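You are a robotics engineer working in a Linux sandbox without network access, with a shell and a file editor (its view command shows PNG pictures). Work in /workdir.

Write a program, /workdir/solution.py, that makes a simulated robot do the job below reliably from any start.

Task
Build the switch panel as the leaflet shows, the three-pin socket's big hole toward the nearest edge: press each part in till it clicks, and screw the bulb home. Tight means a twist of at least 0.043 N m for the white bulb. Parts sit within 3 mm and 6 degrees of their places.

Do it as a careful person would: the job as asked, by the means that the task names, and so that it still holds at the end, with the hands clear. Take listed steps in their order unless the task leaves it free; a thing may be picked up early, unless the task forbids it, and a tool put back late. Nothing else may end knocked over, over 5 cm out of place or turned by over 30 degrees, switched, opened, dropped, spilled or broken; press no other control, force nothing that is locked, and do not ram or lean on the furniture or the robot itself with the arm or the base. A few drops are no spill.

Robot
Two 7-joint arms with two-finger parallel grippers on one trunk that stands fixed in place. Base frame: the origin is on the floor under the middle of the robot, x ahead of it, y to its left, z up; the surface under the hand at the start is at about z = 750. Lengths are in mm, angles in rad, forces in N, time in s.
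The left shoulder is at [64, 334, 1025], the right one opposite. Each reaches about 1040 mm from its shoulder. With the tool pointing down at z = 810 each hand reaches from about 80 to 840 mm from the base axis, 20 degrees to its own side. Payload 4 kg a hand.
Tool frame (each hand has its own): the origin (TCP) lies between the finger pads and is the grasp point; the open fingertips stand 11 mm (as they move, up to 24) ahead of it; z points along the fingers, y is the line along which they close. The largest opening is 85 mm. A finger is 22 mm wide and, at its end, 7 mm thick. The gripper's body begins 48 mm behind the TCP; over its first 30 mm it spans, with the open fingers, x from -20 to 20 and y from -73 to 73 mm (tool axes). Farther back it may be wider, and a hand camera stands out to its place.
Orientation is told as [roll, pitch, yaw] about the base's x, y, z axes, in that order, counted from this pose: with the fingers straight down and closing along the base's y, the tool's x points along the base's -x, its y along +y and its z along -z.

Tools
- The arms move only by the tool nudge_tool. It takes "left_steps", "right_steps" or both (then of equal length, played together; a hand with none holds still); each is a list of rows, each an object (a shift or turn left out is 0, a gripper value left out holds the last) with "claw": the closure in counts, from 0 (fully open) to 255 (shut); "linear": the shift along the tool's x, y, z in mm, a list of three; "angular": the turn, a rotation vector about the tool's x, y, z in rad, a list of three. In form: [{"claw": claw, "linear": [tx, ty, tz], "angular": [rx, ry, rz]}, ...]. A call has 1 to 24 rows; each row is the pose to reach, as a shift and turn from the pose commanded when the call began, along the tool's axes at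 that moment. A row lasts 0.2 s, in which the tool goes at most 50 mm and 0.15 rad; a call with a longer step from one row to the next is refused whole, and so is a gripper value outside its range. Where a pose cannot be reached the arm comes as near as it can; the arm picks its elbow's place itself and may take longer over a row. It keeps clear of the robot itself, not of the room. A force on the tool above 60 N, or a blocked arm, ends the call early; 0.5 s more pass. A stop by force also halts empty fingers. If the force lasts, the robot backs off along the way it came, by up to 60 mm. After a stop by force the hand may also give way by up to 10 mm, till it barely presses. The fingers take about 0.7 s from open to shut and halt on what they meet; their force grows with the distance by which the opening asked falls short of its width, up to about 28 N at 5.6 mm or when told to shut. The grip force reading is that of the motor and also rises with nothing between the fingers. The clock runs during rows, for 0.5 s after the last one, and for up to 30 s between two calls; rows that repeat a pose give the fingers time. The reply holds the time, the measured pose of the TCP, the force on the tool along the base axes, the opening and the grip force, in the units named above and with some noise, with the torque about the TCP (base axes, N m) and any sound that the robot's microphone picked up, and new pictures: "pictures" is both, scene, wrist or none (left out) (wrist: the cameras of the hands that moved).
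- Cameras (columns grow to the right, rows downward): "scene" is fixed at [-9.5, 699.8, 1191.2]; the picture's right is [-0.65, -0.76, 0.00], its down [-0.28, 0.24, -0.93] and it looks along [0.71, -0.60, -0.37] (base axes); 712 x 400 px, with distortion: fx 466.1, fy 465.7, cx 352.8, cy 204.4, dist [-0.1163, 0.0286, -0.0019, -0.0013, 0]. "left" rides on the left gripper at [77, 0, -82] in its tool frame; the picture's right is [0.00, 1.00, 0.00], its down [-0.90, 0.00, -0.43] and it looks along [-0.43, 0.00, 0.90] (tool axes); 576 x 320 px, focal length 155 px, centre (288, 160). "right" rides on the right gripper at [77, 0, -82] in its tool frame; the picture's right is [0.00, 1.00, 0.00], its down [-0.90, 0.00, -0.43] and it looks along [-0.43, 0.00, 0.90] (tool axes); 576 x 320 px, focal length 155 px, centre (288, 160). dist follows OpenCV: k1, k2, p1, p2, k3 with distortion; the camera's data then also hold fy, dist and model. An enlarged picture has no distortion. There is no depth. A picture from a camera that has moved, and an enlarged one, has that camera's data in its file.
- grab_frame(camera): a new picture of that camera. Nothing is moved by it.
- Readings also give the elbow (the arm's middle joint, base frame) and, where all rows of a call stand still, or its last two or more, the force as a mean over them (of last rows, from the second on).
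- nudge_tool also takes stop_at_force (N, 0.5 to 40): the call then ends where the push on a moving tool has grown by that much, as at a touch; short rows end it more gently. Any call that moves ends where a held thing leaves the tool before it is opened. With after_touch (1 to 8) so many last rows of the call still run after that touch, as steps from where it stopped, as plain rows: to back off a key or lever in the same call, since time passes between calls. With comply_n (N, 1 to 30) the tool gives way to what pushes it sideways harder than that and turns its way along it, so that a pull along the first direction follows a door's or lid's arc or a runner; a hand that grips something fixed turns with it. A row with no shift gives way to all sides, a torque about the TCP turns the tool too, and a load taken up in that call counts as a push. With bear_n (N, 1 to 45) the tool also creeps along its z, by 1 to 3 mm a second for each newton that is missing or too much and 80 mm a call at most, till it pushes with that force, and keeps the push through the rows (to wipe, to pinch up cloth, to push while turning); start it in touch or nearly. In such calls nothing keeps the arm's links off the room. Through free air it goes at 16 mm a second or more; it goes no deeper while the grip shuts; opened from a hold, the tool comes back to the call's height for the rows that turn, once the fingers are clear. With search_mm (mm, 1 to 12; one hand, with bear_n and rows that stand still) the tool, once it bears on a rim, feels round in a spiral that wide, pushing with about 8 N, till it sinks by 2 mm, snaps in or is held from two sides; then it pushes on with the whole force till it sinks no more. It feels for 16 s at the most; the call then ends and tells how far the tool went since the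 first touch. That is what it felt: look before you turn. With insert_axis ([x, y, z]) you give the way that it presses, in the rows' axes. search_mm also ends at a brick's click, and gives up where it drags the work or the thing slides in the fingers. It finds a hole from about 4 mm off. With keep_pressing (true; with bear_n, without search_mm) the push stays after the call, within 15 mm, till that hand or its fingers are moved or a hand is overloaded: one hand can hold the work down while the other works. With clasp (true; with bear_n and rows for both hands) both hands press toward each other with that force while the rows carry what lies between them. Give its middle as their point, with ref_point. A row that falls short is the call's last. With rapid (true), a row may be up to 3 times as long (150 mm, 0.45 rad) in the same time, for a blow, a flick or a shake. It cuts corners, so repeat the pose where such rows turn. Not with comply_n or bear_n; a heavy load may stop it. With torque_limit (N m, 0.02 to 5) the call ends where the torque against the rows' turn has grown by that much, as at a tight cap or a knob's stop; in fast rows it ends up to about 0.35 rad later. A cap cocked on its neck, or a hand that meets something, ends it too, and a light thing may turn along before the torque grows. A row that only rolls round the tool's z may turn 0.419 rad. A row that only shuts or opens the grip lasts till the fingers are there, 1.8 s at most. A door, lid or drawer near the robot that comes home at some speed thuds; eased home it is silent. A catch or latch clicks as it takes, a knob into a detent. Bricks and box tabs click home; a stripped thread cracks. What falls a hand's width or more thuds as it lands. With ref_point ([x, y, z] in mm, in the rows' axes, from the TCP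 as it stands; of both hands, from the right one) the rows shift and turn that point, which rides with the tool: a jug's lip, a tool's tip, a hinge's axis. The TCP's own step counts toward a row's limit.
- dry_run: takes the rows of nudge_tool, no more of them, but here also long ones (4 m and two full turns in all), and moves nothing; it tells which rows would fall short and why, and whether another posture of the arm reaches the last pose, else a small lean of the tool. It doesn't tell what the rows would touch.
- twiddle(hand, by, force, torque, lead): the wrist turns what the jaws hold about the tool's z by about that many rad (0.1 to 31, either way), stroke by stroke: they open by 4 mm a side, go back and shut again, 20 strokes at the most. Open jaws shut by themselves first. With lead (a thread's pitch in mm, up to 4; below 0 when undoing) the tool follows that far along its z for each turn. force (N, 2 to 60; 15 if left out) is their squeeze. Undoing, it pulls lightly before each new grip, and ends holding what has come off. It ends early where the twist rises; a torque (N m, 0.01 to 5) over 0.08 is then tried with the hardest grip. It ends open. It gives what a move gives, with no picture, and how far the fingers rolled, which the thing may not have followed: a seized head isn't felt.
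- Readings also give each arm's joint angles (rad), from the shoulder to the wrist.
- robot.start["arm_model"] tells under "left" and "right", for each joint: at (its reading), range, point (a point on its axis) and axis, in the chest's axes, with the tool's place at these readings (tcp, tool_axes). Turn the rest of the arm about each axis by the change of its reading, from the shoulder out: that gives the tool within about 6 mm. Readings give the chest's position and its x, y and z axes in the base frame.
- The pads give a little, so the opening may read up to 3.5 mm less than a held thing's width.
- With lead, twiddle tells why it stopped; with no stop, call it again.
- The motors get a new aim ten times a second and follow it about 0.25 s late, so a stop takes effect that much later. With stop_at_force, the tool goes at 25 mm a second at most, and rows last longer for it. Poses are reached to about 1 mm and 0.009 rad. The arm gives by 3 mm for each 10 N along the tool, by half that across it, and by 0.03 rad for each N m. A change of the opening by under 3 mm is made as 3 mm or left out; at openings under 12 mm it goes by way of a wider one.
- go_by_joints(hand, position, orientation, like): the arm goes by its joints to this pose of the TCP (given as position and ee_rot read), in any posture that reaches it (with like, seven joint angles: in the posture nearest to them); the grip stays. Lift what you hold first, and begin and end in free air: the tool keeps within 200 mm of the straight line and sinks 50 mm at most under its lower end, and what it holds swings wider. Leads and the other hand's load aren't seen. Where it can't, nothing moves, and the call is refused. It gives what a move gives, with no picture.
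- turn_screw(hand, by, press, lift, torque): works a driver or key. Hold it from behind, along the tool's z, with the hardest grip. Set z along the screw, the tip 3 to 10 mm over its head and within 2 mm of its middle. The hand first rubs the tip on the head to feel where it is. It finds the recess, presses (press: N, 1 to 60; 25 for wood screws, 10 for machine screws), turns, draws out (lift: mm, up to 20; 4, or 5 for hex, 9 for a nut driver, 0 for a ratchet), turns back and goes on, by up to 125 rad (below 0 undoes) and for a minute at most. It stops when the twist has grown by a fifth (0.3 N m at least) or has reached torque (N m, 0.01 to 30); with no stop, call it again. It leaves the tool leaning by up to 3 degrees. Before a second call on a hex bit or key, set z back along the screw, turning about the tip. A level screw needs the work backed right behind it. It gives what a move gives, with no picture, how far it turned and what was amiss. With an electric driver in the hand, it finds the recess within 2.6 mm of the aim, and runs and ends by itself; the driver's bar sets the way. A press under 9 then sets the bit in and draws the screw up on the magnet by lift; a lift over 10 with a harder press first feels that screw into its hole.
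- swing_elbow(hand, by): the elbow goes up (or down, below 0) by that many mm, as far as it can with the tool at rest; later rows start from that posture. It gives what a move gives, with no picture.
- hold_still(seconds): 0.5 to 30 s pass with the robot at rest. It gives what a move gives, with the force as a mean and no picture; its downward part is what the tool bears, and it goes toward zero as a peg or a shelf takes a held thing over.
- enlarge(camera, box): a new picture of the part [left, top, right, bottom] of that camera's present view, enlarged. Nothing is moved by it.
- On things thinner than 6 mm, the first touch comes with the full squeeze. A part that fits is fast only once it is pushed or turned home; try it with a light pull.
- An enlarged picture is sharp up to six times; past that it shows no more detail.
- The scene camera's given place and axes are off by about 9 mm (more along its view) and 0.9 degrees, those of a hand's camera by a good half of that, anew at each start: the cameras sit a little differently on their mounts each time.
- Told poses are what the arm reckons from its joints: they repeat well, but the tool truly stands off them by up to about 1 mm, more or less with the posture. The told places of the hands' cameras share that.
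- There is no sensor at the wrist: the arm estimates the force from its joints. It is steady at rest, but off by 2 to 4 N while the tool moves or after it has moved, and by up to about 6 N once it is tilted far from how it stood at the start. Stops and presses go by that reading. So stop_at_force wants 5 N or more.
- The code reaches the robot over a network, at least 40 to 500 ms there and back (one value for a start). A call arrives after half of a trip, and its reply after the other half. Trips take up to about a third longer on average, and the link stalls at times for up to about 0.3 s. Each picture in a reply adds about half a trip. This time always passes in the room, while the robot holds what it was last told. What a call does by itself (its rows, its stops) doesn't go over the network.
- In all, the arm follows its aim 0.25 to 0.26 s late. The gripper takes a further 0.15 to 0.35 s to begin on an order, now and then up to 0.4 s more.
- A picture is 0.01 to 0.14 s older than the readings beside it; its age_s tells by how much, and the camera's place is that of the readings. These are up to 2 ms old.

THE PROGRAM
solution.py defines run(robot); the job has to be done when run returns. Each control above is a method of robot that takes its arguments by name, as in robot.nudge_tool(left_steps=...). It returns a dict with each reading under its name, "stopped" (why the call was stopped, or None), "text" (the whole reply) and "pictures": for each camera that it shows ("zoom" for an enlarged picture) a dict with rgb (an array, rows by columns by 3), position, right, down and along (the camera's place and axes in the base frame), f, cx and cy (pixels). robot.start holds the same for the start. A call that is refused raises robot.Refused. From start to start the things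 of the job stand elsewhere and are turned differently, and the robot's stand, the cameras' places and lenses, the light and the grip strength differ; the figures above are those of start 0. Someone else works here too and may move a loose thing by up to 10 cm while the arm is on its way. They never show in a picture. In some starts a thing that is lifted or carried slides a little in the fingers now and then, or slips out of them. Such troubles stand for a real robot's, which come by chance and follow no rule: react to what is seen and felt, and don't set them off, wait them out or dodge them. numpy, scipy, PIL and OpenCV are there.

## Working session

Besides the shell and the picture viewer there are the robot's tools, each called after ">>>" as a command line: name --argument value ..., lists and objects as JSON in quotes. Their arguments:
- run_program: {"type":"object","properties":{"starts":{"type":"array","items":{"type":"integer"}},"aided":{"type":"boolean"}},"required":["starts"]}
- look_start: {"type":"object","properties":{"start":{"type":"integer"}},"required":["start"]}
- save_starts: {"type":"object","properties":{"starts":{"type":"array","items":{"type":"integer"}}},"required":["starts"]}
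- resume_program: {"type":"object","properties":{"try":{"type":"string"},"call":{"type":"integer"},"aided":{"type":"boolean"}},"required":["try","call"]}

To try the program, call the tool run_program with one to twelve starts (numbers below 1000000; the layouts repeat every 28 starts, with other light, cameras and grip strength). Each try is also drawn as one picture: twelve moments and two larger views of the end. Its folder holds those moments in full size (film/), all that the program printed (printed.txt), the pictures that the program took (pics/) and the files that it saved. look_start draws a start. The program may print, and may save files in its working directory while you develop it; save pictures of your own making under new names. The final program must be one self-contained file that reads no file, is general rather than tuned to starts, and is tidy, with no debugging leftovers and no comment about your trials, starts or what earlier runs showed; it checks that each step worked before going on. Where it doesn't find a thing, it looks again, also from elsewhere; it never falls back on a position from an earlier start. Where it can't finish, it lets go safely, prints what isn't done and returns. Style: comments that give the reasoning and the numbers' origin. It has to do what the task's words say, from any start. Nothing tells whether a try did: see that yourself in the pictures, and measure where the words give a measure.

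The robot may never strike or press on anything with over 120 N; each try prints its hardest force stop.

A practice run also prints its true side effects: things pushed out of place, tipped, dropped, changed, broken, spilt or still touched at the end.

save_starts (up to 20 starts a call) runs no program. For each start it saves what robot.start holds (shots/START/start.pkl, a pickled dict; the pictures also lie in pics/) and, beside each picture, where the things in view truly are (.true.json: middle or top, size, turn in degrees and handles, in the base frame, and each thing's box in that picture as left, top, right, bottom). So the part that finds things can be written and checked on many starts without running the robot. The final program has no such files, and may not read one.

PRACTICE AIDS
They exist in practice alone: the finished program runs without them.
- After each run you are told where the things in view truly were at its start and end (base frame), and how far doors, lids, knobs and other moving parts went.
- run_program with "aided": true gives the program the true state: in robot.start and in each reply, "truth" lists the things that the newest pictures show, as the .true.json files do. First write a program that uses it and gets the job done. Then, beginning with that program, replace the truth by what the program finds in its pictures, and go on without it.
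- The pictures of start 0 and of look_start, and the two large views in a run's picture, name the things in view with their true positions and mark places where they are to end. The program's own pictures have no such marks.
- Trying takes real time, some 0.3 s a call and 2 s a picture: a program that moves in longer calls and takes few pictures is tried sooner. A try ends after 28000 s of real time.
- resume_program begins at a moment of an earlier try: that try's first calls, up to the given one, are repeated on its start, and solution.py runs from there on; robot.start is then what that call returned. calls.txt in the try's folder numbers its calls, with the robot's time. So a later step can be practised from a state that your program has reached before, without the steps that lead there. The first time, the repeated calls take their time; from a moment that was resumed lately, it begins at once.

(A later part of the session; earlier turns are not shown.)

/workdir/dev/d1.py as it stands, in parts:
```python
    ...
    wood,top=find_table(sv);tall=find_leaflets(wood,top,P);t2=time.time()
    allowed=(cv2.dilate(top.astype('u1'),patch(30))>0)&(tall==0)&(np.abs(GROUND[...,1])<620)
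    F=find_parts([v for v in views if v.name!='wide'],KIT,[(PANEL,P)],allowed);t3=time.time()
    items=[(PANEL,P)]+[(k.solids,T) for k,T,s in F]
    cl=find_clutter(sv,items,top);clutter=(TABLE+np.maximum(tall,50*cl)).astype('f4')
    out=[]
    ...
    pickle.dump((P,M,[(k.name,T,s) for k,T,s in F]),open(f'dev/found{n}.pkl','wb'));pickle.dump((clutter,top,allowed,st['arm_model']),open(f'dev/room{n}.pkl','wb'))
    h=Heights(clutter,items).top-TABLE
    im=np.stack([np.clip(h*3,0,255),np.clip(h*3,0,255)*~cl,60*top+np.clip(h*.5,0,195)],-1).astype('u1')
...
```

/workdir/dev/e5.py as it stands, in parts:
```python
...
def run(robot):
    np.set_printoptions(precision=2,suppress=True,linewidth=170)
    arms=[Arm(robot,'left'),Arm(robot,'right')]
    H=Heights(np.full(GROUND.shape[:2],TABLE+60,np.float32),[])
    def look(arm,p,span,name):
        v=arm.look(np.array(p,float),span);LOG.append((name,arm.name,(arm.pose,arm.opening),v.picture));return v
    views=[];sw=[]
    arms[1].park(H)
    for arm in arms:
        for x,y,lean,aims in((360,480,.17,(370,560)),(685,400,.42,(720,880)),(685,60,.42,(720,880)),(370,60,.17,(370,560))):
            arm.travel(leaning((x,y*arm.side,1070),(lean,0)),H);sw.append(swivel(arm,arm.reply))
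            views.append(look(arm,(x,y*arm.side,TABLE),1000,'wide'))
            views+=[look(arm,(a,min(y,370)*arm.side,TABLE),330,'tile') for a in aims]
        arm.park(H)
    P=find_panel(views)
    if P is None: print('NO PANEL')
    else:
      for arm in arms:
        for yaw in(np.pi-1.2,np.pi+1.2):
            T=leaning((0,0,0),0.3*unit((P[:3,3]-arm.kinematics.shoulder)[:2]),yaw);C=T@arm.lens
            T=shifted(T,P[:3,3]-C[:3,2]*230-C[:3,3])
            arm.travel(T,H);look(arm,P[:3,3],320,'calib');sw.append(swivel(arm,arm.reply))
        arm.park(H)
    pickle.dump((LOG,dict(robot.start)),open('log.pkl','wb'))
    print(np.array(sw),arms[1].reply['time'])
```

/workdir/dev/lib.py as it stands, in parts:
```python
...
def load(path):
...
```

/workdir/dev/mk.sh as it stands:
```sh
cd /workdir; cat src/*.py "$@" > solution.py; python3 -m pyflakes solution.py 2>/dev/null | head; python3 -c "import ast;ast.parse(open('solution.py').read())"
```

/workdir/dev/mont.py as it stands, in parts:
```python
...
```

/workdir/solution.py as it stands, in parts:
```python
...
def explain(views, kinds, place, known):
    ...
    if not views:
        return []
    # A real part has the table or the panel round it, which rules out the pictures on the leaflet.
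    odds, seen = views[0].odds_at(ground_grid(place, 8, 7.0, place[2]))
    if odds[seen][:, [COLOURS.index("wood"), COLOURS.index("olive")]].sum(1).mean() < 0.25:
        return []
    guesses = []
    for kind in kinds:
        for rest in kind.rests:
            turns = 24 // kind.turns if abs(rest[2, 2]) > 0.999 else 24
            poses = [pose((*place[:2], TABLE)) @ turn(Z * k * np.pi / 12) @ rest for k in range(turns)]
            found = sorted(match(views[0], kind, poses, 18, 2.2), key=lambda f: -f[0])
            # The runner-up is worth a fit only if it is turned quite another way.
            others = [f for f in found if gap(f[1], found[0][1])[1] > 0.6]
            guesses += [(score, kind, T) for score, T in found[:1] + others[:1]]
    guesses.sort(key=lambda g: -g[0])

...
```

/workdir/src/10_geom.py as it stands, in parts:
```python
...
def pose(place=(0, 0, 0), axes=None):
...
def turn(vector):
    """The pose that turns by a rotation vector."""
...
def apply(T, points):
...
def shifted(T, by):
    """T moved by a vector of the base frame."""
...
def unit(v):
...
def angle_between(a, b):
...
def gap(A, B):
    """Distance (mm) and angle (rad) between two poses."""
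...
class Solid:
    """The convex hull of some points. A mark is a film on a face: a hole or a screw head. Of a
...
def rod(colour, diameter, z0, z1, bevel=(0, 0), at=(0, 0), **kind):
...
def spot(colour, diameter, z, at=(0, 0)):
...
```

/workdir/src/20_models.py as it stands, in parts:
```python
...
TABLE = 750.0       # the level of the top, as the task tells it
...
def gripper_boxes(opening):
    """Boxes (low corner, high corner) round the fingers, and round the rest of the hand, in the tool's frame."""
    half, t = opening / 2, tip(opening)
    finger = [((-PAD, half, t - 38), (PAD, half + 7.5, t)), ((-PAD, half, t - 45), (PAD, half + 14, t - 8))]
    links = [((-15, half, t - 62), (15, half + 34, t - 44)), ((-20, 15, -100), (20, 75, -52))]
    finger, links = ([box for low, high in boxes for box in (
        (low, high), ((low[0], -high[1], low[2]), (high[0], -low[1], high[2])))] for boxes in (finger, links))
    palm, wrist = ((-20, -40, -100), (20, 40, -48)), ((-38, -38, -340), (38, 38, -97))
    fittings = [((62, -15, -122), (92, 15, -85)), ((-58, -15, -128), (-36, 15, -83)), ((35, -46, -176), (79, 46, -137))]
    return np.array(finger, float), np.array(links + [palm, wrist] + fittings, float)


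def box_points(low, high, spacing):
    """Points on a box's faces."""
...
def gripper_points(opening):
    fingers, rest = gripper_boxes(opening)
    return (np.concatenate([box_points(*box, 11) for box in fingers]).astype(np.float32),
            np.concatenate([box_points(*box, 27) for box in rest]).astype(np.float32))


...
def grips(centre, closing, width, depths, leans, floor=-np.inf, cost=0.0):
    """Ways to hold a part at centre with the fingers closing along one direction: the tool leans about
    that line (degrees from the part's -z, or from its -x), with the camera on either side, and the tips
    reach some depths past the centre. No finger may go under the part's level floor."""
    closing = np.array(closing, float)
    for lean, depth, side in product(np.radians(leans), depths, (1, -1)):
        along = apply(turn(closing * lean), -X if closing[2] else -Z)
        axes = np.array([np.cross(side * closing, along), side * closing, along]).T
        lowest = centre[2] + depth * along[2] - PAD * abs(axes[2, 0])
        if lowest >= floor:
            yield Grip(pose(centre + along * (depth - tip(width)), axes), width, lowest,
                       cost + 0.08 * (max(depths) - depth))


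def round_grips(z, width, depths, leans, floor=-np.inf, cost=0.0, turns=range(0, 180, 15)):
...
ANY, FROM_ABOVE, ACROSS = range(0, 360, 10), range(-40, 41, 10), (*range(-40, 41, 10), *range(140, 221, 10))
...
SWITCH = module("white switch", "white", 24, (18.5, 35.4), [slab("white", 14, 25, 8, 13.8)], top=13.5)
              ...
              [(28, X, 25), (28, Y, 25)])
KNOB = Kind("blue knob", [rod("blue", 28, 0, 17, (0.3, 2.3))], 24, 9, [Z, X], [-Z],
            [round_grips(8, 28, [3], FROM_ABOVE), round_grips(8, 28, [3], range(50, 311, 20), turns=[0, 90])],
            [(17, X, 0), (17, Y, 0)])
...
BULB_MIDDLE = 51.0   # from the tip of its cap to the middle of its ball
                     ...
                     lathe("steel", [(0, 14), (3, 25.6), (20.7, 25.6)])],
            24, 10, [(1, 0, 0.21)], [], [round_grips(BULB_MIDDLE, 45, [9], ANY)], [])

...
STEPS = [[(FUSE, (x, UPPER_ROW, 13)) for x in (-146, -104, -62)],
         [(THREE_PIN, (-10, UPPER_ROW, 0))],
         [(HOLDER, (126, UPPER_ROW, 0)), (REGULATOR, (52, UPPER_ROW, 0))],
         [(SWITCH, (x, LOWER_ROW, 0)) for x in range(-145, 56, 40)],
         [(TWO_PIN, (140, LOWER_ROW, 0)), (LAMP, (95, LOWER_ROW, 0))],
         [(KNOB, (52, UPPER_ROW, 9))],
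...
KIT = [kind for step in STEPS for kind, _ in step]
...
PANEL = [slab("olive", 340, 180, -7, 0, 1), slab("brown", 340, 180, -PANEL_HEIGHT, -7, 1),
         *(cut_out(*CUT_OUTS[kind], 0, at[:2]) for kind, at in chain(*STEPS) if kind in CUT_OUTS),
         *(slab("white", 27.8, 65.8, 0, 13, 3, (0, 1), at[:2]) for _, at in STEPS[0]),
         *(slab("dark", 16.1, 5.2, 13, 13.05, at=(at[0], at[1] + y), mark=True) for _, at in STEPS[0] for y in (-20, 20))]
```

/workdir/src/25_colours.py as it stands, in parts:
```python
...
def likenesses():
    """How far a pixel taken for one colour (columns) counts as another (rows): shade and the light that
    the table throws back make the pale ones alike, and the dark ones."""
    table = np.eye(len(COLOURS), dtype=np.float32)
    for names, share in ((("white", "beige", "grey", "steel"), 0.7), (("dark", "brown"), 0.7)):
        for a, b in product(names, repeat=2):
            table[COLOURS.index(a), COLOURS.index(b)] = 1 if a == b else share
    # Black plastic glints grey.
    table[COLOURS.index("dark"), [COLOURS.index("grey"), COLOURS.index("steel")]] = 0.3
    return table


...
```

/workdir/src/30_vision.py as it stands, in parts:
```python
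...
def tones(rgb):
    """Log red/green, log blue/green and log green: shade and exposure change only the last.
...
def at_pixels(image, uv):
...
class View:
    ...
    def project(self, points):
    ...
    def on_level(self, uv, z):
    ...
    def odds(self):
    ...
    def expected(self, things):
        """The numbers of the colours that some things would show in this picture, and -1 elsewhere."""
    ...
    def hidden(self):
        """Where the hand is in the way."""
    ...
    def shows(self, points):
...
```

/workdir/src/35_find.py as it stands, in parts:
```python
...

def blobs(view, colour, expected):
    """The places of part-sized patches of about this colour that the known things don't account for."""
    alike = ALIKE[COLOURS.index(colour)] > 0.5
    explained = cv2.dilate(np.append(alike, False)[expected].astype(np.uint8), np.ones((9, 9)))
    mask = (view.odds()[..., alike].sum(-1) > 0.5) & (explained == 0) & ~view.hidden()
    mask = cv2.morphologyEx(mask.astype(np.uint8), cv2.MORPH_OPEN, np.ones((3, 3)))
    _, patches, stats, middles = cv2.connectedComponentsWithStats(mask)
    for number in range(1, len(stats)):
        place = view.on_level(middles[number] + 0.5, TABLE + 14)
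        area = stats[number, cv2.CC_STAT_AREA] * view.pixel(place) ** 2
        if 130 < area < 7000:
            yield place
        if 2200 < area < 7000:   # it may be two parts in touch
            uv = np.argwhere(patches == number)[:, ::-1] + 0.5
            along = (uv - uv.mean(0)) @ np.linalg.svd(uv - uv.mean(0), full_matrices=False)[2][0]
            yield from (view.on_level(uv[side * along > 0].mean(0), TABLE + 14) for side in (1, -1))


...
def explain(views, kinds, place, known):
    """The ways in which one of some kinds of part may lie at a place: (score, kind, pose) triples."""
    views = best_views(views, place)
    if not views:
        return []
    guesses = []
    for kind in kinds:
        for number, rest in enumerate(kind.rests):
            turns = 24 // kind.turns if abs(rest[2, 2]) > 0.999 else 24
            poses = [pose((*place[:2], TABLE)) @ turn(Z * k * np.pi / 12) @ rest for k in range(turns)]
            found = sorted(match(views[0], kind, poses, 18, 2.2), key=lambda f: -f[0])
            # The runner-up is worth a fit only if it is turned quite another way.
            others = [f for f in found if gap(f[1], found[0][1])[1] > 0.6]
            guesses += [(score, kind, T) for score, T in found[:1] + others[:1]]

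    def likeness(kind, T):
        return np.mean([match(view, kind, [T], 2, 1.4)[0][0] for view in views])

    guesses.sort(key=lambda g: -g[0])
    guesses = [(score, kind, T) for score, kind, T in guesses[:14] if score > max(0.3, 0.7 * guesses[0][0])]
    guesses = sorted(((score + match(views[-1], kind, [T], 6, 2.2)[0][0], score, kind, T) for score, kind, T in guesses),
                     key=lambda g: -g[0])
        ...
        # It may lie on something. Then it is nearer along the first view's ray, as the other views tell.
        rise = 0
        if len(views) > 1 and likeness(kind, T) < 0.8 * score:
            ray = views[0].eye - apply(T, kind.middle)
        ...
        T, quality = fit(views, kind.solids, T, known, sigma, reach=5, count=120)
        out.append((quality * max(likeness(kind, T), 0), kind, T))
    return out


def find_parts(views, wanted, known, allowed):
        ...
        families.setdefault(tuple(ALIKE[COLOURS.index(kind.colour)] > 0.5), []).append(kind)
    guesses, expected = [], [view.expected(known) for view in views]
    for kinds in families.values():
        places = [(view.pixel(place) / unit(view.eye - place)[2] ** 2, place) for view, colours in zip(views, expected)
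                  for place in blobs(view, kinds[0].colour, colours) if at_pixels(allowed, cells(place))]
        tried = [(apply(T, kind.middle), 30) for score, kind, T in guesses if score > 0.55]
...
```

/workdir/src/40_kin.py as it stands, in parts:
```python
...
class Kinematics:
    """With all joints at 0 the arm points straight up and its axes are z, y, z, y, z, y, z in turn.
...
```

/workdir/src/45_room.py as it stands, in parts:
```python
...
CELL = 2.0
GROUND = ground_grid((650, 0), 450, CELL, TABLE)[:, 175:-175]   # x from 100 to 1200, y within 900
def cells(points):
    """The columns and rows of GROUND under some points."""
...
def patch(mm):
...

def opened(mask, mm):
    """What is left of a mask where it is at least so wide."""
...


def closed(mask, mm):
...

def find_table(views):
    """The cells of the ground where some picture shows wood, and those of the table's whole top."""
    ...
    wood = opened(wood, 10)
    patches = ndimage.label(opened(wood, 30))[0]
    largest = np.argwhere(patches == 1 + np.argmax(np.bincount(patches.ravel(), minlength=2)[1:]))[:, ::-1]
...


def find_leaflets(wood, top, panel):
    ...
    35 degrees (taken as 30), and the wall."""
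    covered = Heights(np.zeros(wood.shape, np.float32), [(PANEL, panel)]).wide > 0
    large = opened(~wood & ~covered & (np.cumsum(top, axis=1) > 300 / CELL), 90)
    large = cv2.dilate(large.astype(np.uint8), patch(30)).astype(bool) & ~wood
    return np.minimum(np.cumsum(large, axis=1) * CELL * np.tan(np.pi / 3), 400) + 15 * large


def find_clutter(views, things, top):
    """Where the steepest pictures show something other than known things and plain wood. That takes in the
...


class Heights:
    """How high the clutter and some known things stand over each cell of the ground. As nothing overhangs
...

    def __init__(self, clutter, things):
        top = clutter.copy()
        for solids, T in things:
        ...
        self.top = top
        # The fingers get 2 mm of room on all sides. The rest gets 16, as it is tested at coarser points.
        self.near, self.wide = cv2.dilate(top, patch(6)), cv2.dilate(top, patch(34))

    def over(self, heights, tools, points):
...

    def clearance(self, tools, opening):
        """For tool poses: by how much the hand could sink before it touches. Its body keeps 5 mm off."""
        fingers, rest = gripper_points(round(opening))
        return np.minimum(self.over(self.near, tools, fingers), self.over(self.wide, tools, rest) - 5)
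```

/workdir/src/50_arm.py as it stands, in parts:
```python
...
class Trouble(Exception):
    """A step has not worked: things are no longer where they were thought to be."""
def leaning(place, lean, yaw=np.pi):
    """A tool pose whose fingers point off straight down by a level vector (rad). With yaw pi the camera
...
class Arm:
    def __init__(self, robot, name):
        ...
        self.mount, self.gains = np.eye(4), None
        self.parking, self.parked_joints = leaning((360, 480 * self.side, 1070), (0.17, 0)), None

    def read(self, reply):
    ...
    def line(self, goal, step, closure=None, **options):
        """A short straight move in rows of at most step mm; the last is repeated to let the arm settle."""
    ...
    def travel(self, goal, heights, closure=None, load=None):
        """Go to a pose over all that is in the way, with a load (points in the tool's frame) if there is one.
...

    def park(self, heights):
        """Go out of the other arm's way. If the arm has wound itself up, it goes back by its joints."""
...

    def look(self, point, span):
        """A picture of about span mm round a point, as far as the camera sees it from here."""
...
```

View /workdir/view/b.png

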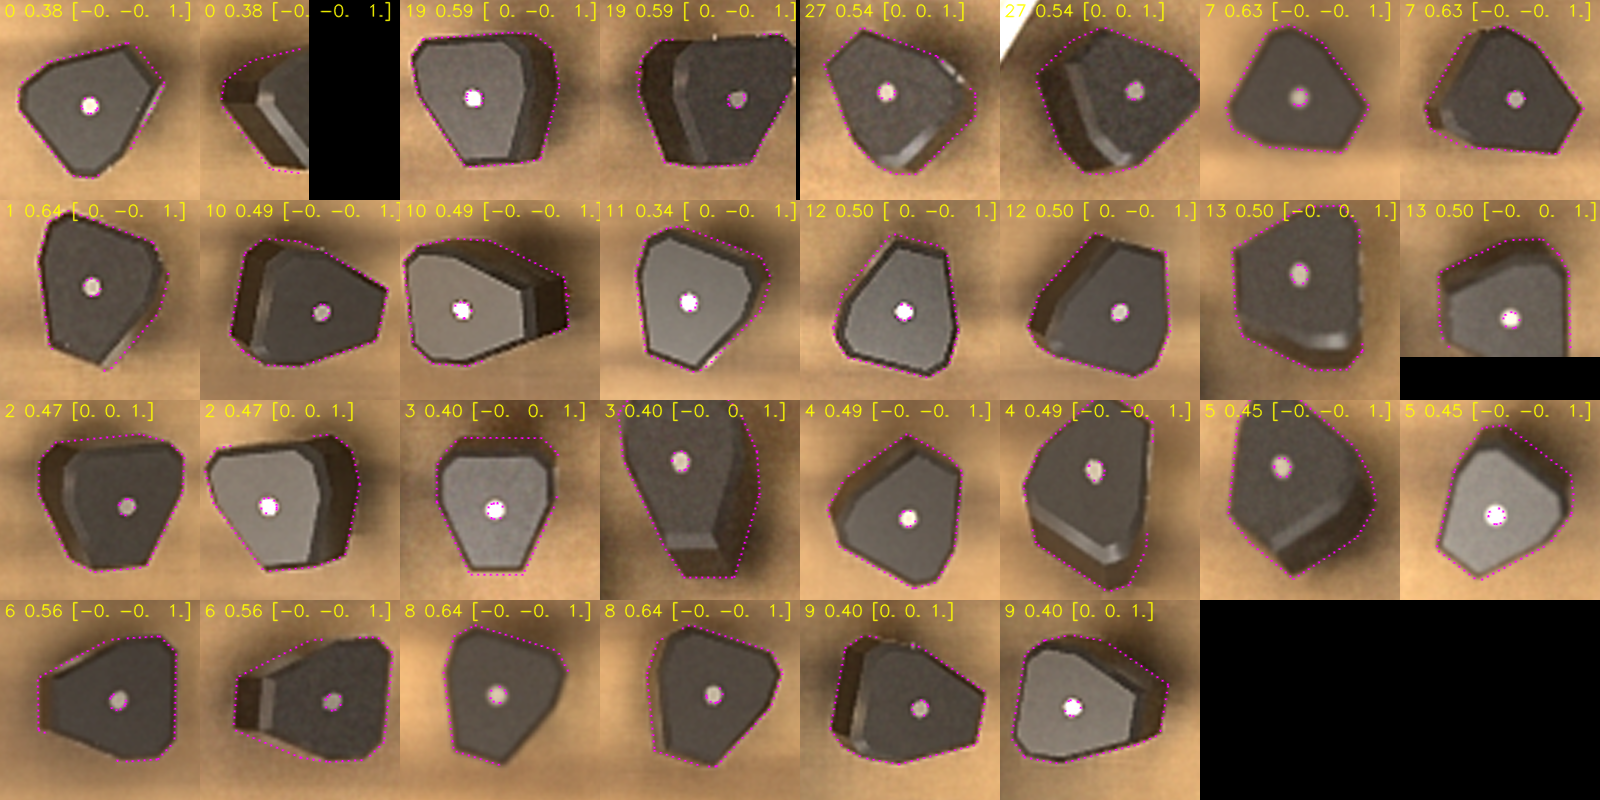

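```bash
cd /workdir && export OMP_NUM_THREADS=1 OPENBLAS_NUM_THREADS=1 && python3 - <<'E'
s=open('src/25_colours.py').read()
s=s.replace('COLOURS.index("steel")]] = 0.3','COLOURS.index("steel")]] = 0.45')
open('src/25_colours.py','w').write(s)
s=open('src/35_find.py').read()
s=s.replace('''def blobs(view, colour, expected):
    """The places of part-sized patches of about this colour that the known things don't account for."""''','''def blobs(view, colour, expected, on_table):
    """The places of part-sized patches of about this colour that the known things don't account for."""''')
s=s.replace("(explained == 0) & ~view.hidden()","(explained == 0) & ~view.hidden() & on_table")
s=s.replace('''    guesses, expected = [], [view.expected(known) for view in views]
''','''    guesses = []
    masks = [(view.expected(known), at_pixels(allowed, cells(view.on_level(np.indices(view.size).T + 0.5, TABLE))))
             for view in views]
''')
s=s.replace('''for view, colours in zip(views, expected)
                  for place in blobs(view, kinds[0].colour, colours) if at_pixels(allowed, cells(place))]''','''for view, mask in zip(views, masks)
                  for place in blobs(view, kinds[0].colour, *mask)]''')
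open('src/35_find.py','w').write(s)
s=open('src/45_room.py').read()
a=s.index('def find_clutter');b=s.index('class Heights')
s=s[:a]+'''def find_clutter(views, things, top, leaflets):
    """The heights of all that is not known: where the steepest pictures show something other than plain
    wood. That takes in the rack, which has the table's colour but sharp edges. Nothing small on the table
    is over 50 mm high."""
    odd, weights = np.zeros((2, *top.shape))
    for view in views:
        uv = view.project(GROUND)
        unknown = cv2.dilate((view.expected(things) >= 0).astype(np.uint8), np.ones((7, 7))) == 0
        weight = (view.shows(GROUND) & at_pixels(unknown, uv)) * unit(view.eye - GROUND)[..., 2] ** 10 * view.f ** 2
        shade = tones(cv2.GaussianBlur(view.rgb, (0, 0), 1))[..., 2]
        odd += weight * at_pixels((view.odds()[..., 0] < 0.4) | (np.hypot(*np.gradient(shade)) > 0.05), uv)
        weights += weight
    # Known things cast shadows, and a leaflet hides the table on either side of it.
    plain = grown(Heights(things).top > 0, 11) | grown(~top, 11) | ndimage.maximum_filter1d(leaflets > 0, 81, axis=0)
    small = opened(closed((odd > 0.5 * weights) & ~plain, 20), 10) & ~plain
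    return (TABLE + np.maximum(leaflets, 50 * small)).astype(np.float32)


'''+s[b:]
s=s.replace('''def opened(mask''','''def grown(mask, mm):
    return cv2.dilate(mask.astype(np.uint8), patch(2 * mm)) > 0


def opened(mask''')
s=s.replace("Heights(np.zeros(wood.shape, np.float32), [(PANEL, panel)])","Heights([(PANEL, panel)])")
s=s.replace("large = cv2.dilate(large.astype(np.uint8), patch(30)).astype(bool) & ~wood","large = grown(large, 15) & ~wood")
s=s.replace('''    def __init__(self, clutter, things):
        top = clutter.copy()''','''    def __init__(self, things, clutter=0.0):
        top = np.zeros(GROUND.shape[:2], np.float32) + np.float32(clutter)''')
open('src/45_room.py','w').write(s)
s=open('dev/d1.py').read()
s=s.replace("allowed=(cv2.dilate(top.astype('u1'),patch(30))>0)&","allowed=top&").replace("cl=find_clutter(sv,items,top);clutter=(TABLE+np.maximum(tall,50*cl)).astype('f4')","clutter=find_clutter(sv,items,top,tall);cl=clutter==TABLE+50").replace("Heights(clutter,items)","Heights(items,clutter)").replace('s<.55','s<.45')
open('dev/d1.py','w').write(s)
E
cat > src/60_plan.py <<'E'


# ----------------------------------------------------------------------------------------------
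# Choosing the arm, the grip and the way
# ----------------------------------------------------------------------------------------------

HOVER = 60.0   # how far over a pose the hand stops to look

# A part is taken by an arm with a grip and brought to a goal. If that is a seat, the hand has room to
# bring it to within short mm of there, and place is its entry in STEPS; else it is set down to be taken anew.
Move = namedtuple("Move", "cost part arm grip goal place short")


class Part:
    def __init__(self, kind, T):
        self.kind, self.pose = kind, T


def holding(arms, grips, poses, heights, slack):
    """For a part at each of some poses and each of its grips: the cost for each arm (inf if it can't), and
    the hand's clearance with the fingers shut on the part or slack mm wider."""
    shape = len(poses), len(grips)
    tools = (np.array(poses)[:, None] @ np.array([grip.pose for grip in grips])).reshape(-1, 4, 4)
    widths = np.tile([grip.width for grip in grips], len(poses))
    lean = angle_between(tools[:, :3, 2], -Z)
    cost, room = np.full((len(arms), len(tools)), np.inf), np.full(len(tools), -np.inf)
    # The hand comes straight down, so the fingers must close along a nearly level line.
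    level = (lean < 1.0) & (np.abs(tools[:, 2, 1]) < 0.2)
    for own, arm in zip(cost, arms):
        strain = np.maximum(*(arm.kinematics.strain(shifted(tools[level], Z * up)) for up in (0, HOVER)))
        own[level] = 2 * strain + 0.6 * lean[level] ** 2
    reached = np.isfinite(cost).any(0)
    for width in set(widths[reached]):
        some = reached & (widths == width)
        room[some] = np.minimum(*(heights.clearance(tools[some], min(w, 85)) for w in (width, width + slack)))
    # A camera on the low side of a leaning hand sees little of what the hand comes down on.
    cost += 0.3 * np.maximum(-tools[:, 2, 0], 0)
    return cost.reshape(-1, *shape), room.reshape(shape)


def on_table(arms, kind, poses, heights, slack):
    """The costs (arms, poses, grips) of taking a part up or setting it down."""
    cost, room = holding(arms, kind.grips, poses, heights, slack)
    return np.where(room > 0, cost + 0.3 * np.clip(1 - room / 3, 0, 1), np.inf)


def seats(kind, seat):
    """The poses in which a part fits its seat."""
    return [seat @ turn(Z * 2 * np.pi * k / kind.turns) for k in range(kind.turns)]


def at_seat(arms, kind, poses, heights):
    """The costs of putting a part in, and by how much the hand falls short. Once it is nearly half way
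    in it stays, and the fingertips can press it home."""
    cost, room = holding(arms, kind.grips, poses, heights, 10)
    short = np.maximum(0.5 - room, 0)
    low_camera = np.maximum(-(poses[:, None, 2, :3] * [grip.pose[:3, 0] for grip in kind.grips]).sum(-1), 0)
    allowed = 0.58 * kind.depth if kind.presses else 0
    return np.where(short <= allowed, cost + 0.3 * (short > 0) + np.minimum(short, 20) / kind.depth + 1.2 * low_camera, np.inf), short


def clear_spots(heights, top):
    """Places to set a part down at: for five regions within easy reach, the one with most room round it."""
    room = cv2.distanceTransform((top & (heights.top <= TABLE)).astype(np.uint8), cv2.DIST_L2, 3) * CELL
    spots = set()
    for anchor in ((420, 250), (420, 0), (420, -250), (620, 280), (620, -280)):
        merit = np.minimum(room, 110) - 0.25 * np.linalg.norm(GROUND[..., :2] - anchor, axis=-1)
        spots.add(np.argmax(np.where(room > 48, merit, -np.inf)))
    return GROUND.reshape(-1, 3)[list(spots)]


def plan(arms, parts, places, panel, heights_without, top, slack):
    """The cheapest first move toward bringing one of some parts, all of one kind, to one of its places.
    Where no grip suits both the part's pose and a seat, it goes by way of poses on the table."""
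    kind = parts[0].kind
    stop_over = 1.8   # the cost of setting a part down and taking it anew
    grip_costs = np.array([grip.cost for grip in kind.grips])
    goals = np.array([T for _, at in places for T in seats(kind, panel @ pose(at))])
    heights = heights_without(None)
    ends, short = at_seat(arms, kind, goals, heights)
    starts = np.concatenate([on_table(arms, kind, [part.pose], heights_without(part), slack) for part in parts], axis=1)
    starts += grip_costs + np.array([0.25 * arm.parked() for arm in arms])[:, None, None]
    if (starts.min(1) + ends.min(1)).min() > stop_over + 0.3:
        # A part that has been set down already may simply be turned where it is.
        heights = heights_without(parts[0]) if len(parts) == 1 else heights
        rests = np.array([pose(spot) @ turn(Z * k * np.pi / 6) @ rest for spot in clear_spots(heights, top)
                          for rest in kind.steady for k in range(12 if rest[2, 2] < 0.999 else max(12 // kind.turns, 1))])
        between = on_table(arms, kind, rests, heights, slack)
        goals, ends = np.concatenate([goals, rests]), np.concatenate([ends, between + np.inf], axis=1)
        for _ in range(3):
            onward = (between + grip_costs + ends.min(1, keepdims=True)).min((0, 2))
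            ends[:, len(short):] = between + stop_over + onward[:, None]
    total = starts.min(1) + ends.min(1)
    arm, grip = np.unravel_index(total.argmin(), total.shape)
    part, goal = starts[arm, :, grip].argmin(), ends[arm, :, grip].argmin()
    seat = (places[goal // kind.turns], short[goal, grip]) if goal < len(short) else (None, 0.0)
    return Move(total.min(), parts[part], arms[arm], kind.grips[grip], goals[goal], *seat)


def best_hold(arms, grips, poses, heights, slack, extra=0.0):
    """The arm and the tool's pose for the easiest of some grips on a thing at any of some poses."""
    cost, room = holding(arms, grips, poses, heights, slack)
    cost = np.where(room > 0, cost + extra + np.array([0.5 * arm.parked() for arm in arms])[:, None, None], np.inf)
    if not np.isfinite(cost.min()):
        raise Trouble("no arm has room or reach")
    arm, T, grip = np.unravel_index(cost.argmin(), cost.shape)
    return arms[arm], poses[T] @ grips[grip].pose, grips[grip]
E
python3 - <<'E'
s=open('/workdir/src/50_arm.py').read()
a=s.index('    def park(');b=s.index('    def look(')
s=s[:a]+'''    def parked(self):
        return gap(self.pose, self.parking)[0] < 10

    def park(self, heights):
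        """Go out of the other arm's way."""
        if not self.parked():
            self.travel(self.parking, heights, 0)

'''+s[b:]
s=s.replace("self.parking, self.parked_joints = leaning((360, 480 * self.side, 1070), (0.17, 0)), None","self.parking = leaning((360, 480 * self.side, 1070), (0.17, 0))")
open('/workdir/src/50_arm.py','w').write(s)
E
cat > dev/p1.py <<'E'
exec(open('/workdir/dev/lib.py').read())
K={k.name:k for k in KIT}
class A:
    def __init__(s,m,n): s.kinematics=Kinematics(m[n],np.array([0,0,1024.8]));s.name=n
    def parked(s): return last is not s
for n in map(int,sys.argv[1:]):
    P,M,F=pickle.load(open(f'dev/found{n}.pkl','rb'));clutter,top,allowed,model=pickle.load(open(f'dev/room{n}.pkl','rb'))
    arms=[A(model,'left'),A(model,'right')];last=None;loose=[Part(K[a],T) for a,T,s in F];seated=[];out=[];t=time.time()
    def hw(p): return Heights([(PANEL,P)]+seated+[(q.kind.solids,q.pose) for q in loose if q is not p],clutter)
    def ln(T): return '%d%s'%(np.degrees(angle_between(T[:3,2],-Z)),'v' if T[2,0]<-.05 else '')
    for step in STEPS:
        todo=list(step);hops=0
        while todo:
            kind=todo[0][0];parts=[p for p in loose if p.kind is kind]
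            if not parts: out.append('NONE '+kind.name);todo.pop(0);continue
            for slack in(16,8):
                m=plan(arms,parts,[p for p in todo if p[0] is kind],P,hw,top,slack)
                if np.isfinite(m.cost): break
            if not np.isfinite(m.cost) or hops>4: out.append('**FAIL '+kind.name+str(parts[0].pose[:2,3].round()));todo.pop(0);loose.remove(parts[0]);hops=0;continue
            last=m.arm;s=kind.name.split()[-1 if kind in(SWITCH,KNOB) else 0][:3]+m.arm.name[0].upper()+('!' if slack==8 else '')+ln(m.part.pose@m.grip.pose)+'>'+ln(m.goal@m.grip.pose)
            if m.place:
                todo.remove(m.place);loose.remove(m.part);hops=0;s+='-%.0f'%m.short if m.short else ''
                if kind.presses:
                    try: a,T,g=best_hold(arms,kind.presses,seats(kind,m.goal),hw(None),0);s+='p'+ln(T)
                    except Trouble: s+='**NOPRESS'
                seated.append((kind.solids,m.goal))
            else: m.part.pose=m.goal;s+='@';hops+=1
            out.append(s+('(%.1f)'%m.cost if m.cost>3 else ''))
    print(n,'%.0fs'%(time.time()-t),' '.join(out),flush=True)
E
(python3 dev/d1.py runs/012_start{1,2,3,4,5,6} runs/011_start{0,7} > /tmp/o1 2>&1 & python3 dev/d1.py runs/012_start{8,9,10,11,12,13} runs/011_start{19,27} > /tmp/o2 2>&1; wait); cat /tmp/o1 /tmp/o2 | cut -d' ' -f1,8- | grep -v 'MISS \[\] $'; (python3 dev/p1.py 0 1 2 3 > /tmp/o1 2>&1 & python3 dev/p1.py 11 12 19 27 > /tmp/o2 2>&1; wait); cat /tmp/o1 /tmp/o2
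```

```text
3 time 5 1 20 2 MISS [] black plug 0.44 | batten holder 0.39
5  ] time 5 2 17 2 MISS [] batten holder 0.42
0 ] time 5 1 15 2 MISS [] batten holder 0.45 | two-pin socket 0.41 | black plug 0.39
9 time 5 1 20 2 MISS [] black plug 0.42
11 ] time 5 1 21 3 MISS [] black plug 0.39
12 time 5 1 17 2 MISS [] white switch 0.37
27 time 5 1 18 2 MISS [] white switch 0.42
0 4s fusL9>9@(4.6) fusL50v>40-6p20 fusL30>29@(4.7) fusL50v>40-6p10 **FAIL fuse[837.  52.] thrR0>0@(3.8) thrL19>20-7p20 batR9>9p20 fanL19>20-6p20 swiL38v>40-6p10 swiL38v>40-6p0 swiL29v>50-9p0 swiL29>50v-9p0 swiL1>1@(3.5) swiR38v>39-6p20 swiR11>11@(3.5) swiR38v>39-6p29 twoR0>0p0 redL29v>50-7p10 knoR20>19p19 greR0>0@(3.2) greR40v>49p0 blaR29>30-5p30 **FAIL bulb[565. -16.]
1 4s fusL9>9@(4.3) fusL50v>40-6p0 fusL19>19@(4.6) fusL50v>40-6p9 fusL9v>9v@(6.1) fusL50v>40-6p0 thrR0>0p0 batR0>0p0 fanR10>9p0 swiR28v>49-7p0 swiL28v>50-7p10 swiL28v>50-9p0 swiL38v>40-6p0 swiL1>1@(3.5) swiR38v>39-6p0 **FAIL white switch[734. 167.] twoR0>0p0 redR29v>50-9p0 knoR0>0p0 greR0>0@(3.2) greL40v>50p20 blaR0>0p0 bulR31>31@ bulR28v>49
2 4s fusL39v>49@(3.9) fusL0>0p0 fusL9v>9v@(4.2) fusL50v>40-6p0 fusL9>9@(5.9) fusL50v>40-6p0 thrL0>0p0 batR29>30p0 fanR0>0p0 swiR29v>49-7p0 swiL38v>40-6p0 swiL39v>40-6p0 swiL49v>29-5p0 swiL11>11@(3.7) swiR28v>49-7p0 swiL11>11@(5.0) swiL28v>50@ swiL0>0p0 twoR9>10p0 redR1>1@(3.5) redL38v>40-6p0 knoR10>9p0 greR10>9@(3.5) greR39v>49p0 blaR9>9p10 bulR1>1@ bulR28v>49
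3 4s fusL40>50v@(3.8) fusL9>10p0 fusL10>9@(4.5) fusL50v>40-6p10 fusL9v>9v@(4.9) fusL50v>40-6p10 thrR9v>9v-4p0 batR0>0p0 fanR0>0p0 swiR38v>40-6p0 swiL39v>40-6p10 swiL38v>40-6p0 swiL28>50v@(3.2) swiL0>0p0 swiL1>1@(3.5) swiR38v>39-6p0 swiR21>21@(4.0) swiR38v>39-6p0 twoR0>0p0 redR39v>40-6p0 **FAIL blue knob[ 712. -511.] greR0>0@(3.4) greL40v>50p30 blaR10v>10vp0 bulR1>1@(3.1) bulR28v>49
11 5s fusL40>49v@(3.7) fusL0>0p0 fusL0>0@(4.2) fusL50v>39-6p9 fusL9>9@(4.1) fusR50v>39-6p0 thrR0>0p0 batR9>10p0 fanR0>0p0 swiL28v>50@(3.1) swiR0>0p0 swiL29v>50@(3.2) swiR0>0p0 swiL28v>50@(3.2) swiR0>0p0 swiR29v>50-7p0 swiL1>1@(3.8) swiR48v>29-5p0 swiL11v>11v@(4.3) swiR48v>30-5p0 twoR0>0p0 redR11>11@(3.6) redR48v>30-5p0 knoR0>0p0 **FAIL green plug[ 645. -204.] blaR9>9p0 bulR1>1@ bulR48v>30
12 4s fusL50v>39-6p0 fusL40>49v@(3.6) fusL0>0p0 fusL19>19@(4.6) fusL50v>39-6p9 thrR0>0p10 batR9>9p10 **FAIL fan regulator[ 793. -264.] swiL39v>39-6p0 swiL28v>49-9p9 swiL29v>49-7p0 swiR49v>30-5p0 swiL29v>50@(3.3) swiL0>0p0 swiL31>31@(4.1) swiR38v>40-6p0 twoR0>0p0 **FAIL red indicator[ 706. -463.] knoR10v>9vp9 greR29>29@(4.3) greR40v>49p0 blaL9>10p19 bulR28v>49
19 5s fusL50>39v-6p9(3.2) fusL10>9@(4.1) fusL50v>39-6p9 fusL0>0@(4.1) fusL50v>39-6p0 thrR0>0p0 batR39>40p10 fanR0>0p0 swiL38v>39-6p0 swiL28v>49-9p0 swiL28v>49-7p0 swiL38v>39-6p0(3.1) swiL1>1@(4.2) swiR38>40v-6p0 swiL41>41@(5.8) swiL28v>50@ swiR0>0p0 twoR0>0p10 **FAIL red indicator[ 819. -348.] **FAIL blue knob[ 521. -272.] greR9>9@(3.4) greL40v>49p0 blaR10>10p0 bulR1>1@ bulR28v>50
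27 4s fusL50v>39-6p0 fusL39>50v@(3.3) fusL0>0p0 fusL0>0@(4.2) fusL50v>39-6p0 thrR9v>9v-4p0 batR0>0p0 fanR0>0p0 swiL38v>39-6p0 swiL28v>50-9p0 swiL38>39v-6p0(3.1) swiL1>1@(3.5) swiL48v>29-5p0 swiL11>11@(4.7) swiL28v>50@ swiR0>0p0 swiL14>14@(5.7) swiL28v>50@ swiR0>0p0 twoR0>0p0 redR0>1@(3.7) redL38v>40-6p0 knoR0>0p0 **FAIL green plug[ 676. -304.] blaR20>20-3p0 bulR28v>50
```

```bash
cd /workdir && export OMP_NUM_THREADS=1 OPENBLAS_NUM_THREADS=1 && python3 - <<'E'
s=open('dev/p1.py').read()
s=s.replace("if not np.isfinite(m.cost) or hops>4: out","""if not np.isfinite(m.cost) and '-v' in sys.argv:
                c,r=holding(arms,kind.grips,[parts[0].pose],hw(parts[0]),8);r=np.where(np.isfinite(c).any(0),r,-99)[0];g=r.argmax();T=parts[0].pose@kind.grips[g].pose
                c2,sh=at_seat(arms,kind,np.array([U for _,at in todo if _ is kind for U in seats(kind,P@pose(at))]),hw(None))
                print('   ',n,kind.name,'src reach',np.isfinite(c).sum(),'ok',(r>0).sum(),'best room',r.max(),ln(T),'seat ok',np.isfinite(c2).sum(),sh.min())
                H=hw(parts[0]);im=np.clip((H.top-TABLE)*3,0,255).astype('u1');im=cv2.cvtColor(cv2.resize(im,None,fx=4,fy=4,interpolation=0),8)
                for pts,hh in zip(gripper_points(round(kind.grips[g].width+8)),(H.near,H.wide+5)):
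                    q=apply(T,pts)
                    for u,z in zip(cells(q),q[:,2]-at_pixels(hh,cells(q)+.5)):
                        if z<25: cv2.circle(im,tuple((u*4+2).astype(int).tolist()),2,(0,0,255) if z<0 else (0,200,0),-1)
                for u in cells(apply(parts[0].pose,kind.points)): cv2.circle(im,tuple((u*4+2).astype(int).tolist()),1,(255,100,0),-1)
                u=(cells(T[:3,3])*4).astype(int);cv2.imwrite('view/f_%d_%s.png'%(n,kind.name[:3]),im[u[1]-200:u[1]+200,u[0]-200:u[0]+200].transpose(1,0,2)[::-1,::-1])
            if not np.isfinite(m.cost) or hops>4: out""").replace("map(int,sys.argv[1:])","[int(a) for a in sys.argv[1:] if a[0]!='-']").replace("' '.join(out),flush","' '.join(o for o in out if '-a' in sys.argv or '*' in o or 'NONE' in o),len(out),flush")
open('dev/p1.py','w').write(s)
E
(python3 dev/p1.py -v 0 1 2 3 4 5 6 7 > /tmp/o1 2>&1 & python3 dev/p1.py -v 8 9 10 13 11 12 19 27 > /tmp/o2 2>&1; wait); cat /tmp/o1 /tmp/o2; python3 dev/mont.py view/a.png 5 .8 view/f_*.png
```

```text
    0 fuse src reach 14 ok 0 best room -7.08111572265625 29 seat ok 50 0.0
    0 bulb src reach 36 ok 0 best room -20.16046142578125 1 seat ok 3216 0.0
0 5s **FAIL fuse[837.  52.] **FAIL bulb[565. -16.] 24
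    1 white switch src reach 57 ok 0 best room -4.98748779296875 11 seat ok 140 0.0
1 4s **FAIL white switch[734. 167.] 24
2 4s  27
    3 blue knob src reach 12 ok 2 best room 4.12109375 9 seat ok 5280 0.0
3 4s **FAIL blue knob[ 712. -511.] 26
    4 three-pin socket src reach 12 ok 0 best room -94.24920654296875 39v seat ok 40 0.0
4 4s **FAIL three-pin socket[ 847. -375.] 24
    5 white switch src reach 16 ok 0 best room -18.6859130859375 8v seat ok 116 0.0
    5 blue knob src reach 84 ok 0 best room -5.76544189453125 20v seat ok 4004 0.0
5 5s **FAIL white switch[781. 199.] **FAIL blue knob[781.  48.] 26
    6 red indicator src reach 42 ok 0 best room -2.09765625 1 seat ok 208 0.0
    6 bulb src reach 10 ok 0 best room -1.78265380859375 11 seat ok 6480 0.0
6 5s **FAIL red indicator[ 753. -302.] **FAIL bulb[ 751. -209.] 25
    7 blue knob src reach 19 ok 7 best room 3.5980224609375 9v seat ok 8704 0.0
7 4s **FAIL blue knob[ 550. -251.] 24
    8 blue knob src reach 5 ok 1 best room 4.0069580078125 10 seat ok 5888 0.0
    8 green plug src reach 24 ok 0 best room -4.36846923828125 0 seat ok 296 0.0
8 5s **FAIL blue knob[ 763. -323.] **FAIL green plug[ 720. -215.] 25
    9 green plug src reach 20 ok 0 best room -8.67218017578125 9v seat ok 292 0.0
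9 5s **FAIL green plug[ 798. -124.] 25
10 4s  25
13 3s  23
    11 green plug src reach 48 ok 0 best room -1.46771240234375 19 seat ok 300 0.0
11 5s **FAIL green plug[ 645. -204.] 28
    12 fan regulator src reach 32 ok 0 best room -1.0408935546875 39 seat ok 192 0.0
    12 red indicator src reach 6 ok 0 best room -40.4876708984375 0 seat ok 154 0.0
12 4s **FAIL fan regulator[ 793. -264.] **FAIL red indicator[ 706. -463.] 23
    19 red indicator src reach 22 ok 0 best room -12.84625244140625 9v seat ok 180 0.0
    19 blue knob src reach 19 ok 10 best room 3.48504638671875 9v seat ok 8448 0.0
19 5s **FAIL red indicator[ 819. -348.] **FAIL blue knob[ 521. -272.] 25
    27 green plug src reach 50 ok 0 best room -26.83074951171875 20 seat ok 248 0.0
27 4s **FAIL green plug[ 676. -304.] 26
```

View /workdir/view/a.png

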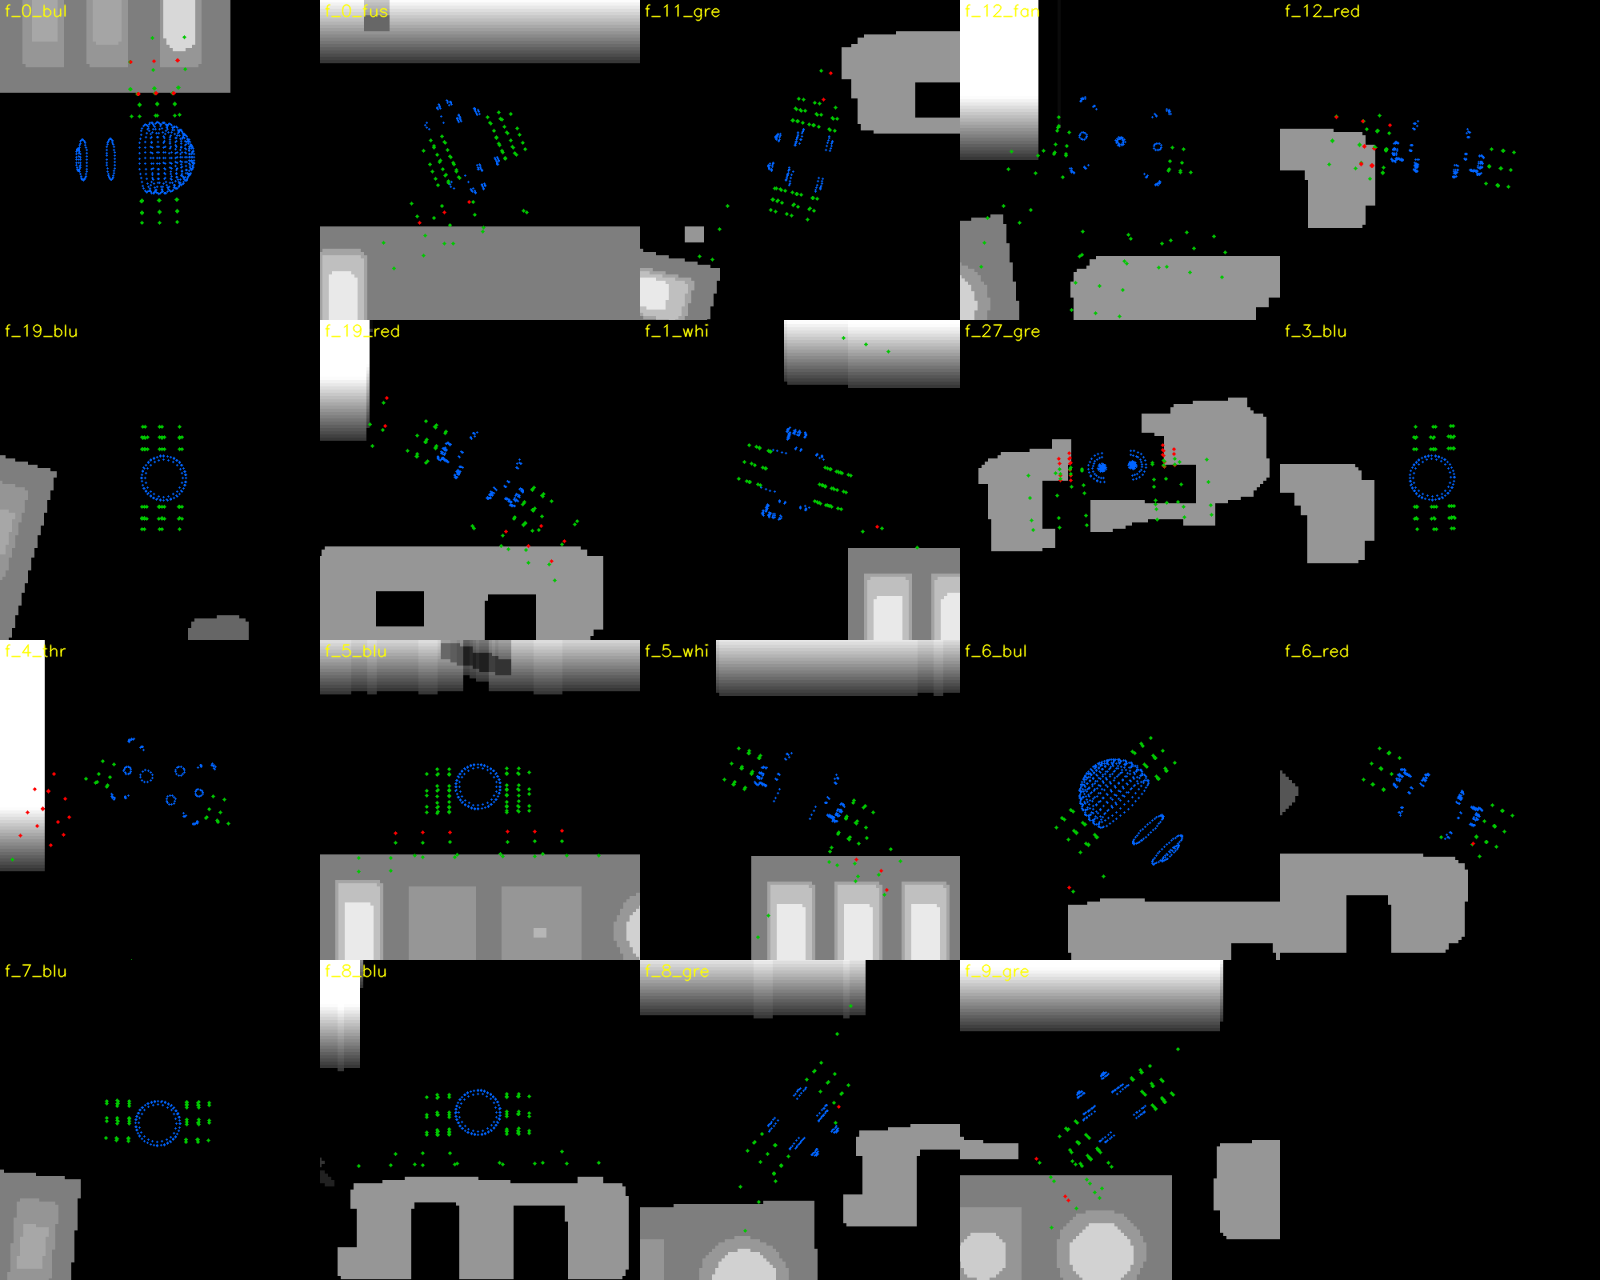

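```bash
cd /workdir && export OMP_NUM_THREADS=1 OPENBLAS_NUM_THREADS=1 && python3 - <<'E'
s=open('src/20_models.py').read()
s=s.replace('''    fingers, rest = gripper_boxes(opening)
    return (np.concatenate([box_points(*box, 11) for box in fingers]).astype(np.float32),
            np.concatenate([box_points(*box, 27) for box in rest]).astype(np.float32))''','''    """Points on the front of the hand, close together, and on its back, farther apart."""
    return [np.concatenate([box_points(*box, spacing) for box in boxes]).astype(np.float32)
            for boxes, spacing in zip(gripper_boxes(opening), (13, 27))]''')
s=s.replace('''    fingers, rest = gripper_boxes(opening)
    return [Solid(box_points(low - 0.5, high + 0.5, 200), "dark") for low, high in (*fingers, *rest[:5])]''','''    return [Solid(box_points(low - 0.5, high + 0.5, 200), "dark") for low, high in gripper_boxes(opening)[0]]''')
s=s.replace("round the fingers, and round the rest of the hand, in the tool's frame","round the hand's front and round its back, in the tool's frame")
s=s.replace("return np.array(finger, float), np.array(links + [palm, wrist] + fittings, float)","return np.array(finger + links + [palm], float), np.array([wrist] + fittings, float)")
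s=s.replace('[rod("blue", 28, 0, 17, (0.3, 2.3))]','[rod("blue", 28, 0, 17, (0.3, 2.3)), spot("dark", 6.5, -0.05)]')
s=s.replace('''[round_grips(BULB_MIDDLE, 45, [9], ANY)], [])''','''[round_grips(BULB_MIDDLE, 45, [9], ANY), grips((0, 0, 12), Y, 25.6, [5], range(50, 140, 10), cost=1.0),
             *(grips((0, 0, BULB_MIDDLE), (0, np.cos(a), np.sin(a)), 45, [9], ANY, cost=0.6) for a in (-.7, -.35, .35, .7))], [])''')
s=s.replace("along = apply(turn(closing * lean), -X if closing[2] else -Z)","along = apply(turn(closing * lean), -X if closing[2] else -Z)")
open('src/20_models.py','w').write(s)
s=open('src/45_room.py').read()
a=s.index('def find_table');b=s.index('    patches = ndimage')
s=s[:a]+'''def wood_behind(views, points):
    """Whether some picture shows wood where a point is: then nothing of another colour is there."""
    return np.any([view.shows(points) & (at_pixels(view.odds()[..., 0], view.project(points)) > 0.6) for view in views], axis=0)


def find_table(views):
    """The cells of the ground where some picture shows wood, and those of the table's whole top."""
    wood = opened(wood_behind(views, GROUND), 10)
'''+s[b:]
s=s.replace('''    return (TABLE + np.maximum(leaflets, 50 * small)).astype(np.float32)''','''    level = np.zeros(top.shape)
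    level[small] = np.where(wood_behind(views, GROUND[small] + 22 * Z), 22, 50)
    return (TABLE + np.maximum(leaflets, level)).astype(np.float32)''')
s=s.replace('''but sharp edges. Nothing small on the table
    is over 50 mm high.''','''but sharp edges. It is 20 mm high, and
    nothing small on the table is over 50.''')
s=s.replace('''        # The fingers get 2 mm of room on all sides. The rest gets 16, as it is tested at coarser points.
        self.near, self.wide = cv2.dilate(top, patch(6)), cv2.dilate(top, patch(34))''','''        # The hand's front gets 2 mm of room on all sides. Its back gets 12, as it is tested at coarser points.
        self.near, self.wide = cv2.dilate(top, patch(6)), cv2.dilate(top, patch(26))''').replace("fingers, rest = gripper_points(round(opening))","front, back = gripper_points(round(opening))").replace("tools, fingers), self.over(self.wide, tools, rest) - 5)","tools, front), self.over(self.wide, tools, back) - 4)").replace("Its body keeps 5 mm off.","Its back keeps 4 mm off.")
s=s.replace("np.tan(np.pi / 3), 400) + 15 * large","np.tan(np.pi / 3), 400) + 8 * large")
open('src/45_room.py','w').write(s)
s=open('src/35_find.py').read()
s=s.replace('''            guesses += [(score, kind, T) for score, T in found[:1] + others[:1]]''','''            guesses += [(score, kind, T) for score, T in found[:1] + others[:1]]''').replace("for number, rest in enumerate(kind.rests):","for rest in kind.rests:")
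s=s.replace('''        out.append((quality * max(likeness(kind, T), 0), kind, T))''','''        usual = any(angle_between(T[2, :3], rest[2, :3]) < 0.4 for rest in kind.steady)
        out.append((quality * max(likeness(kind, T), 0) * (1 if usual else 0.85), kind, T))''')
open('src/35_find.py','w').write(s)
E
sed -i 's/Heights(np.full(GROUND.shape\[:2\],TABLE+60,np.float32),\[\])/Heights([],TABLE+60)/' dev/e5.py; sed -i 's/cl=clutter==TABLE+50/cl=clutter==TABLE+22/' dev/d1.py; sh dev/mk.sh dev/e5.py
```

```text
(no output)
```

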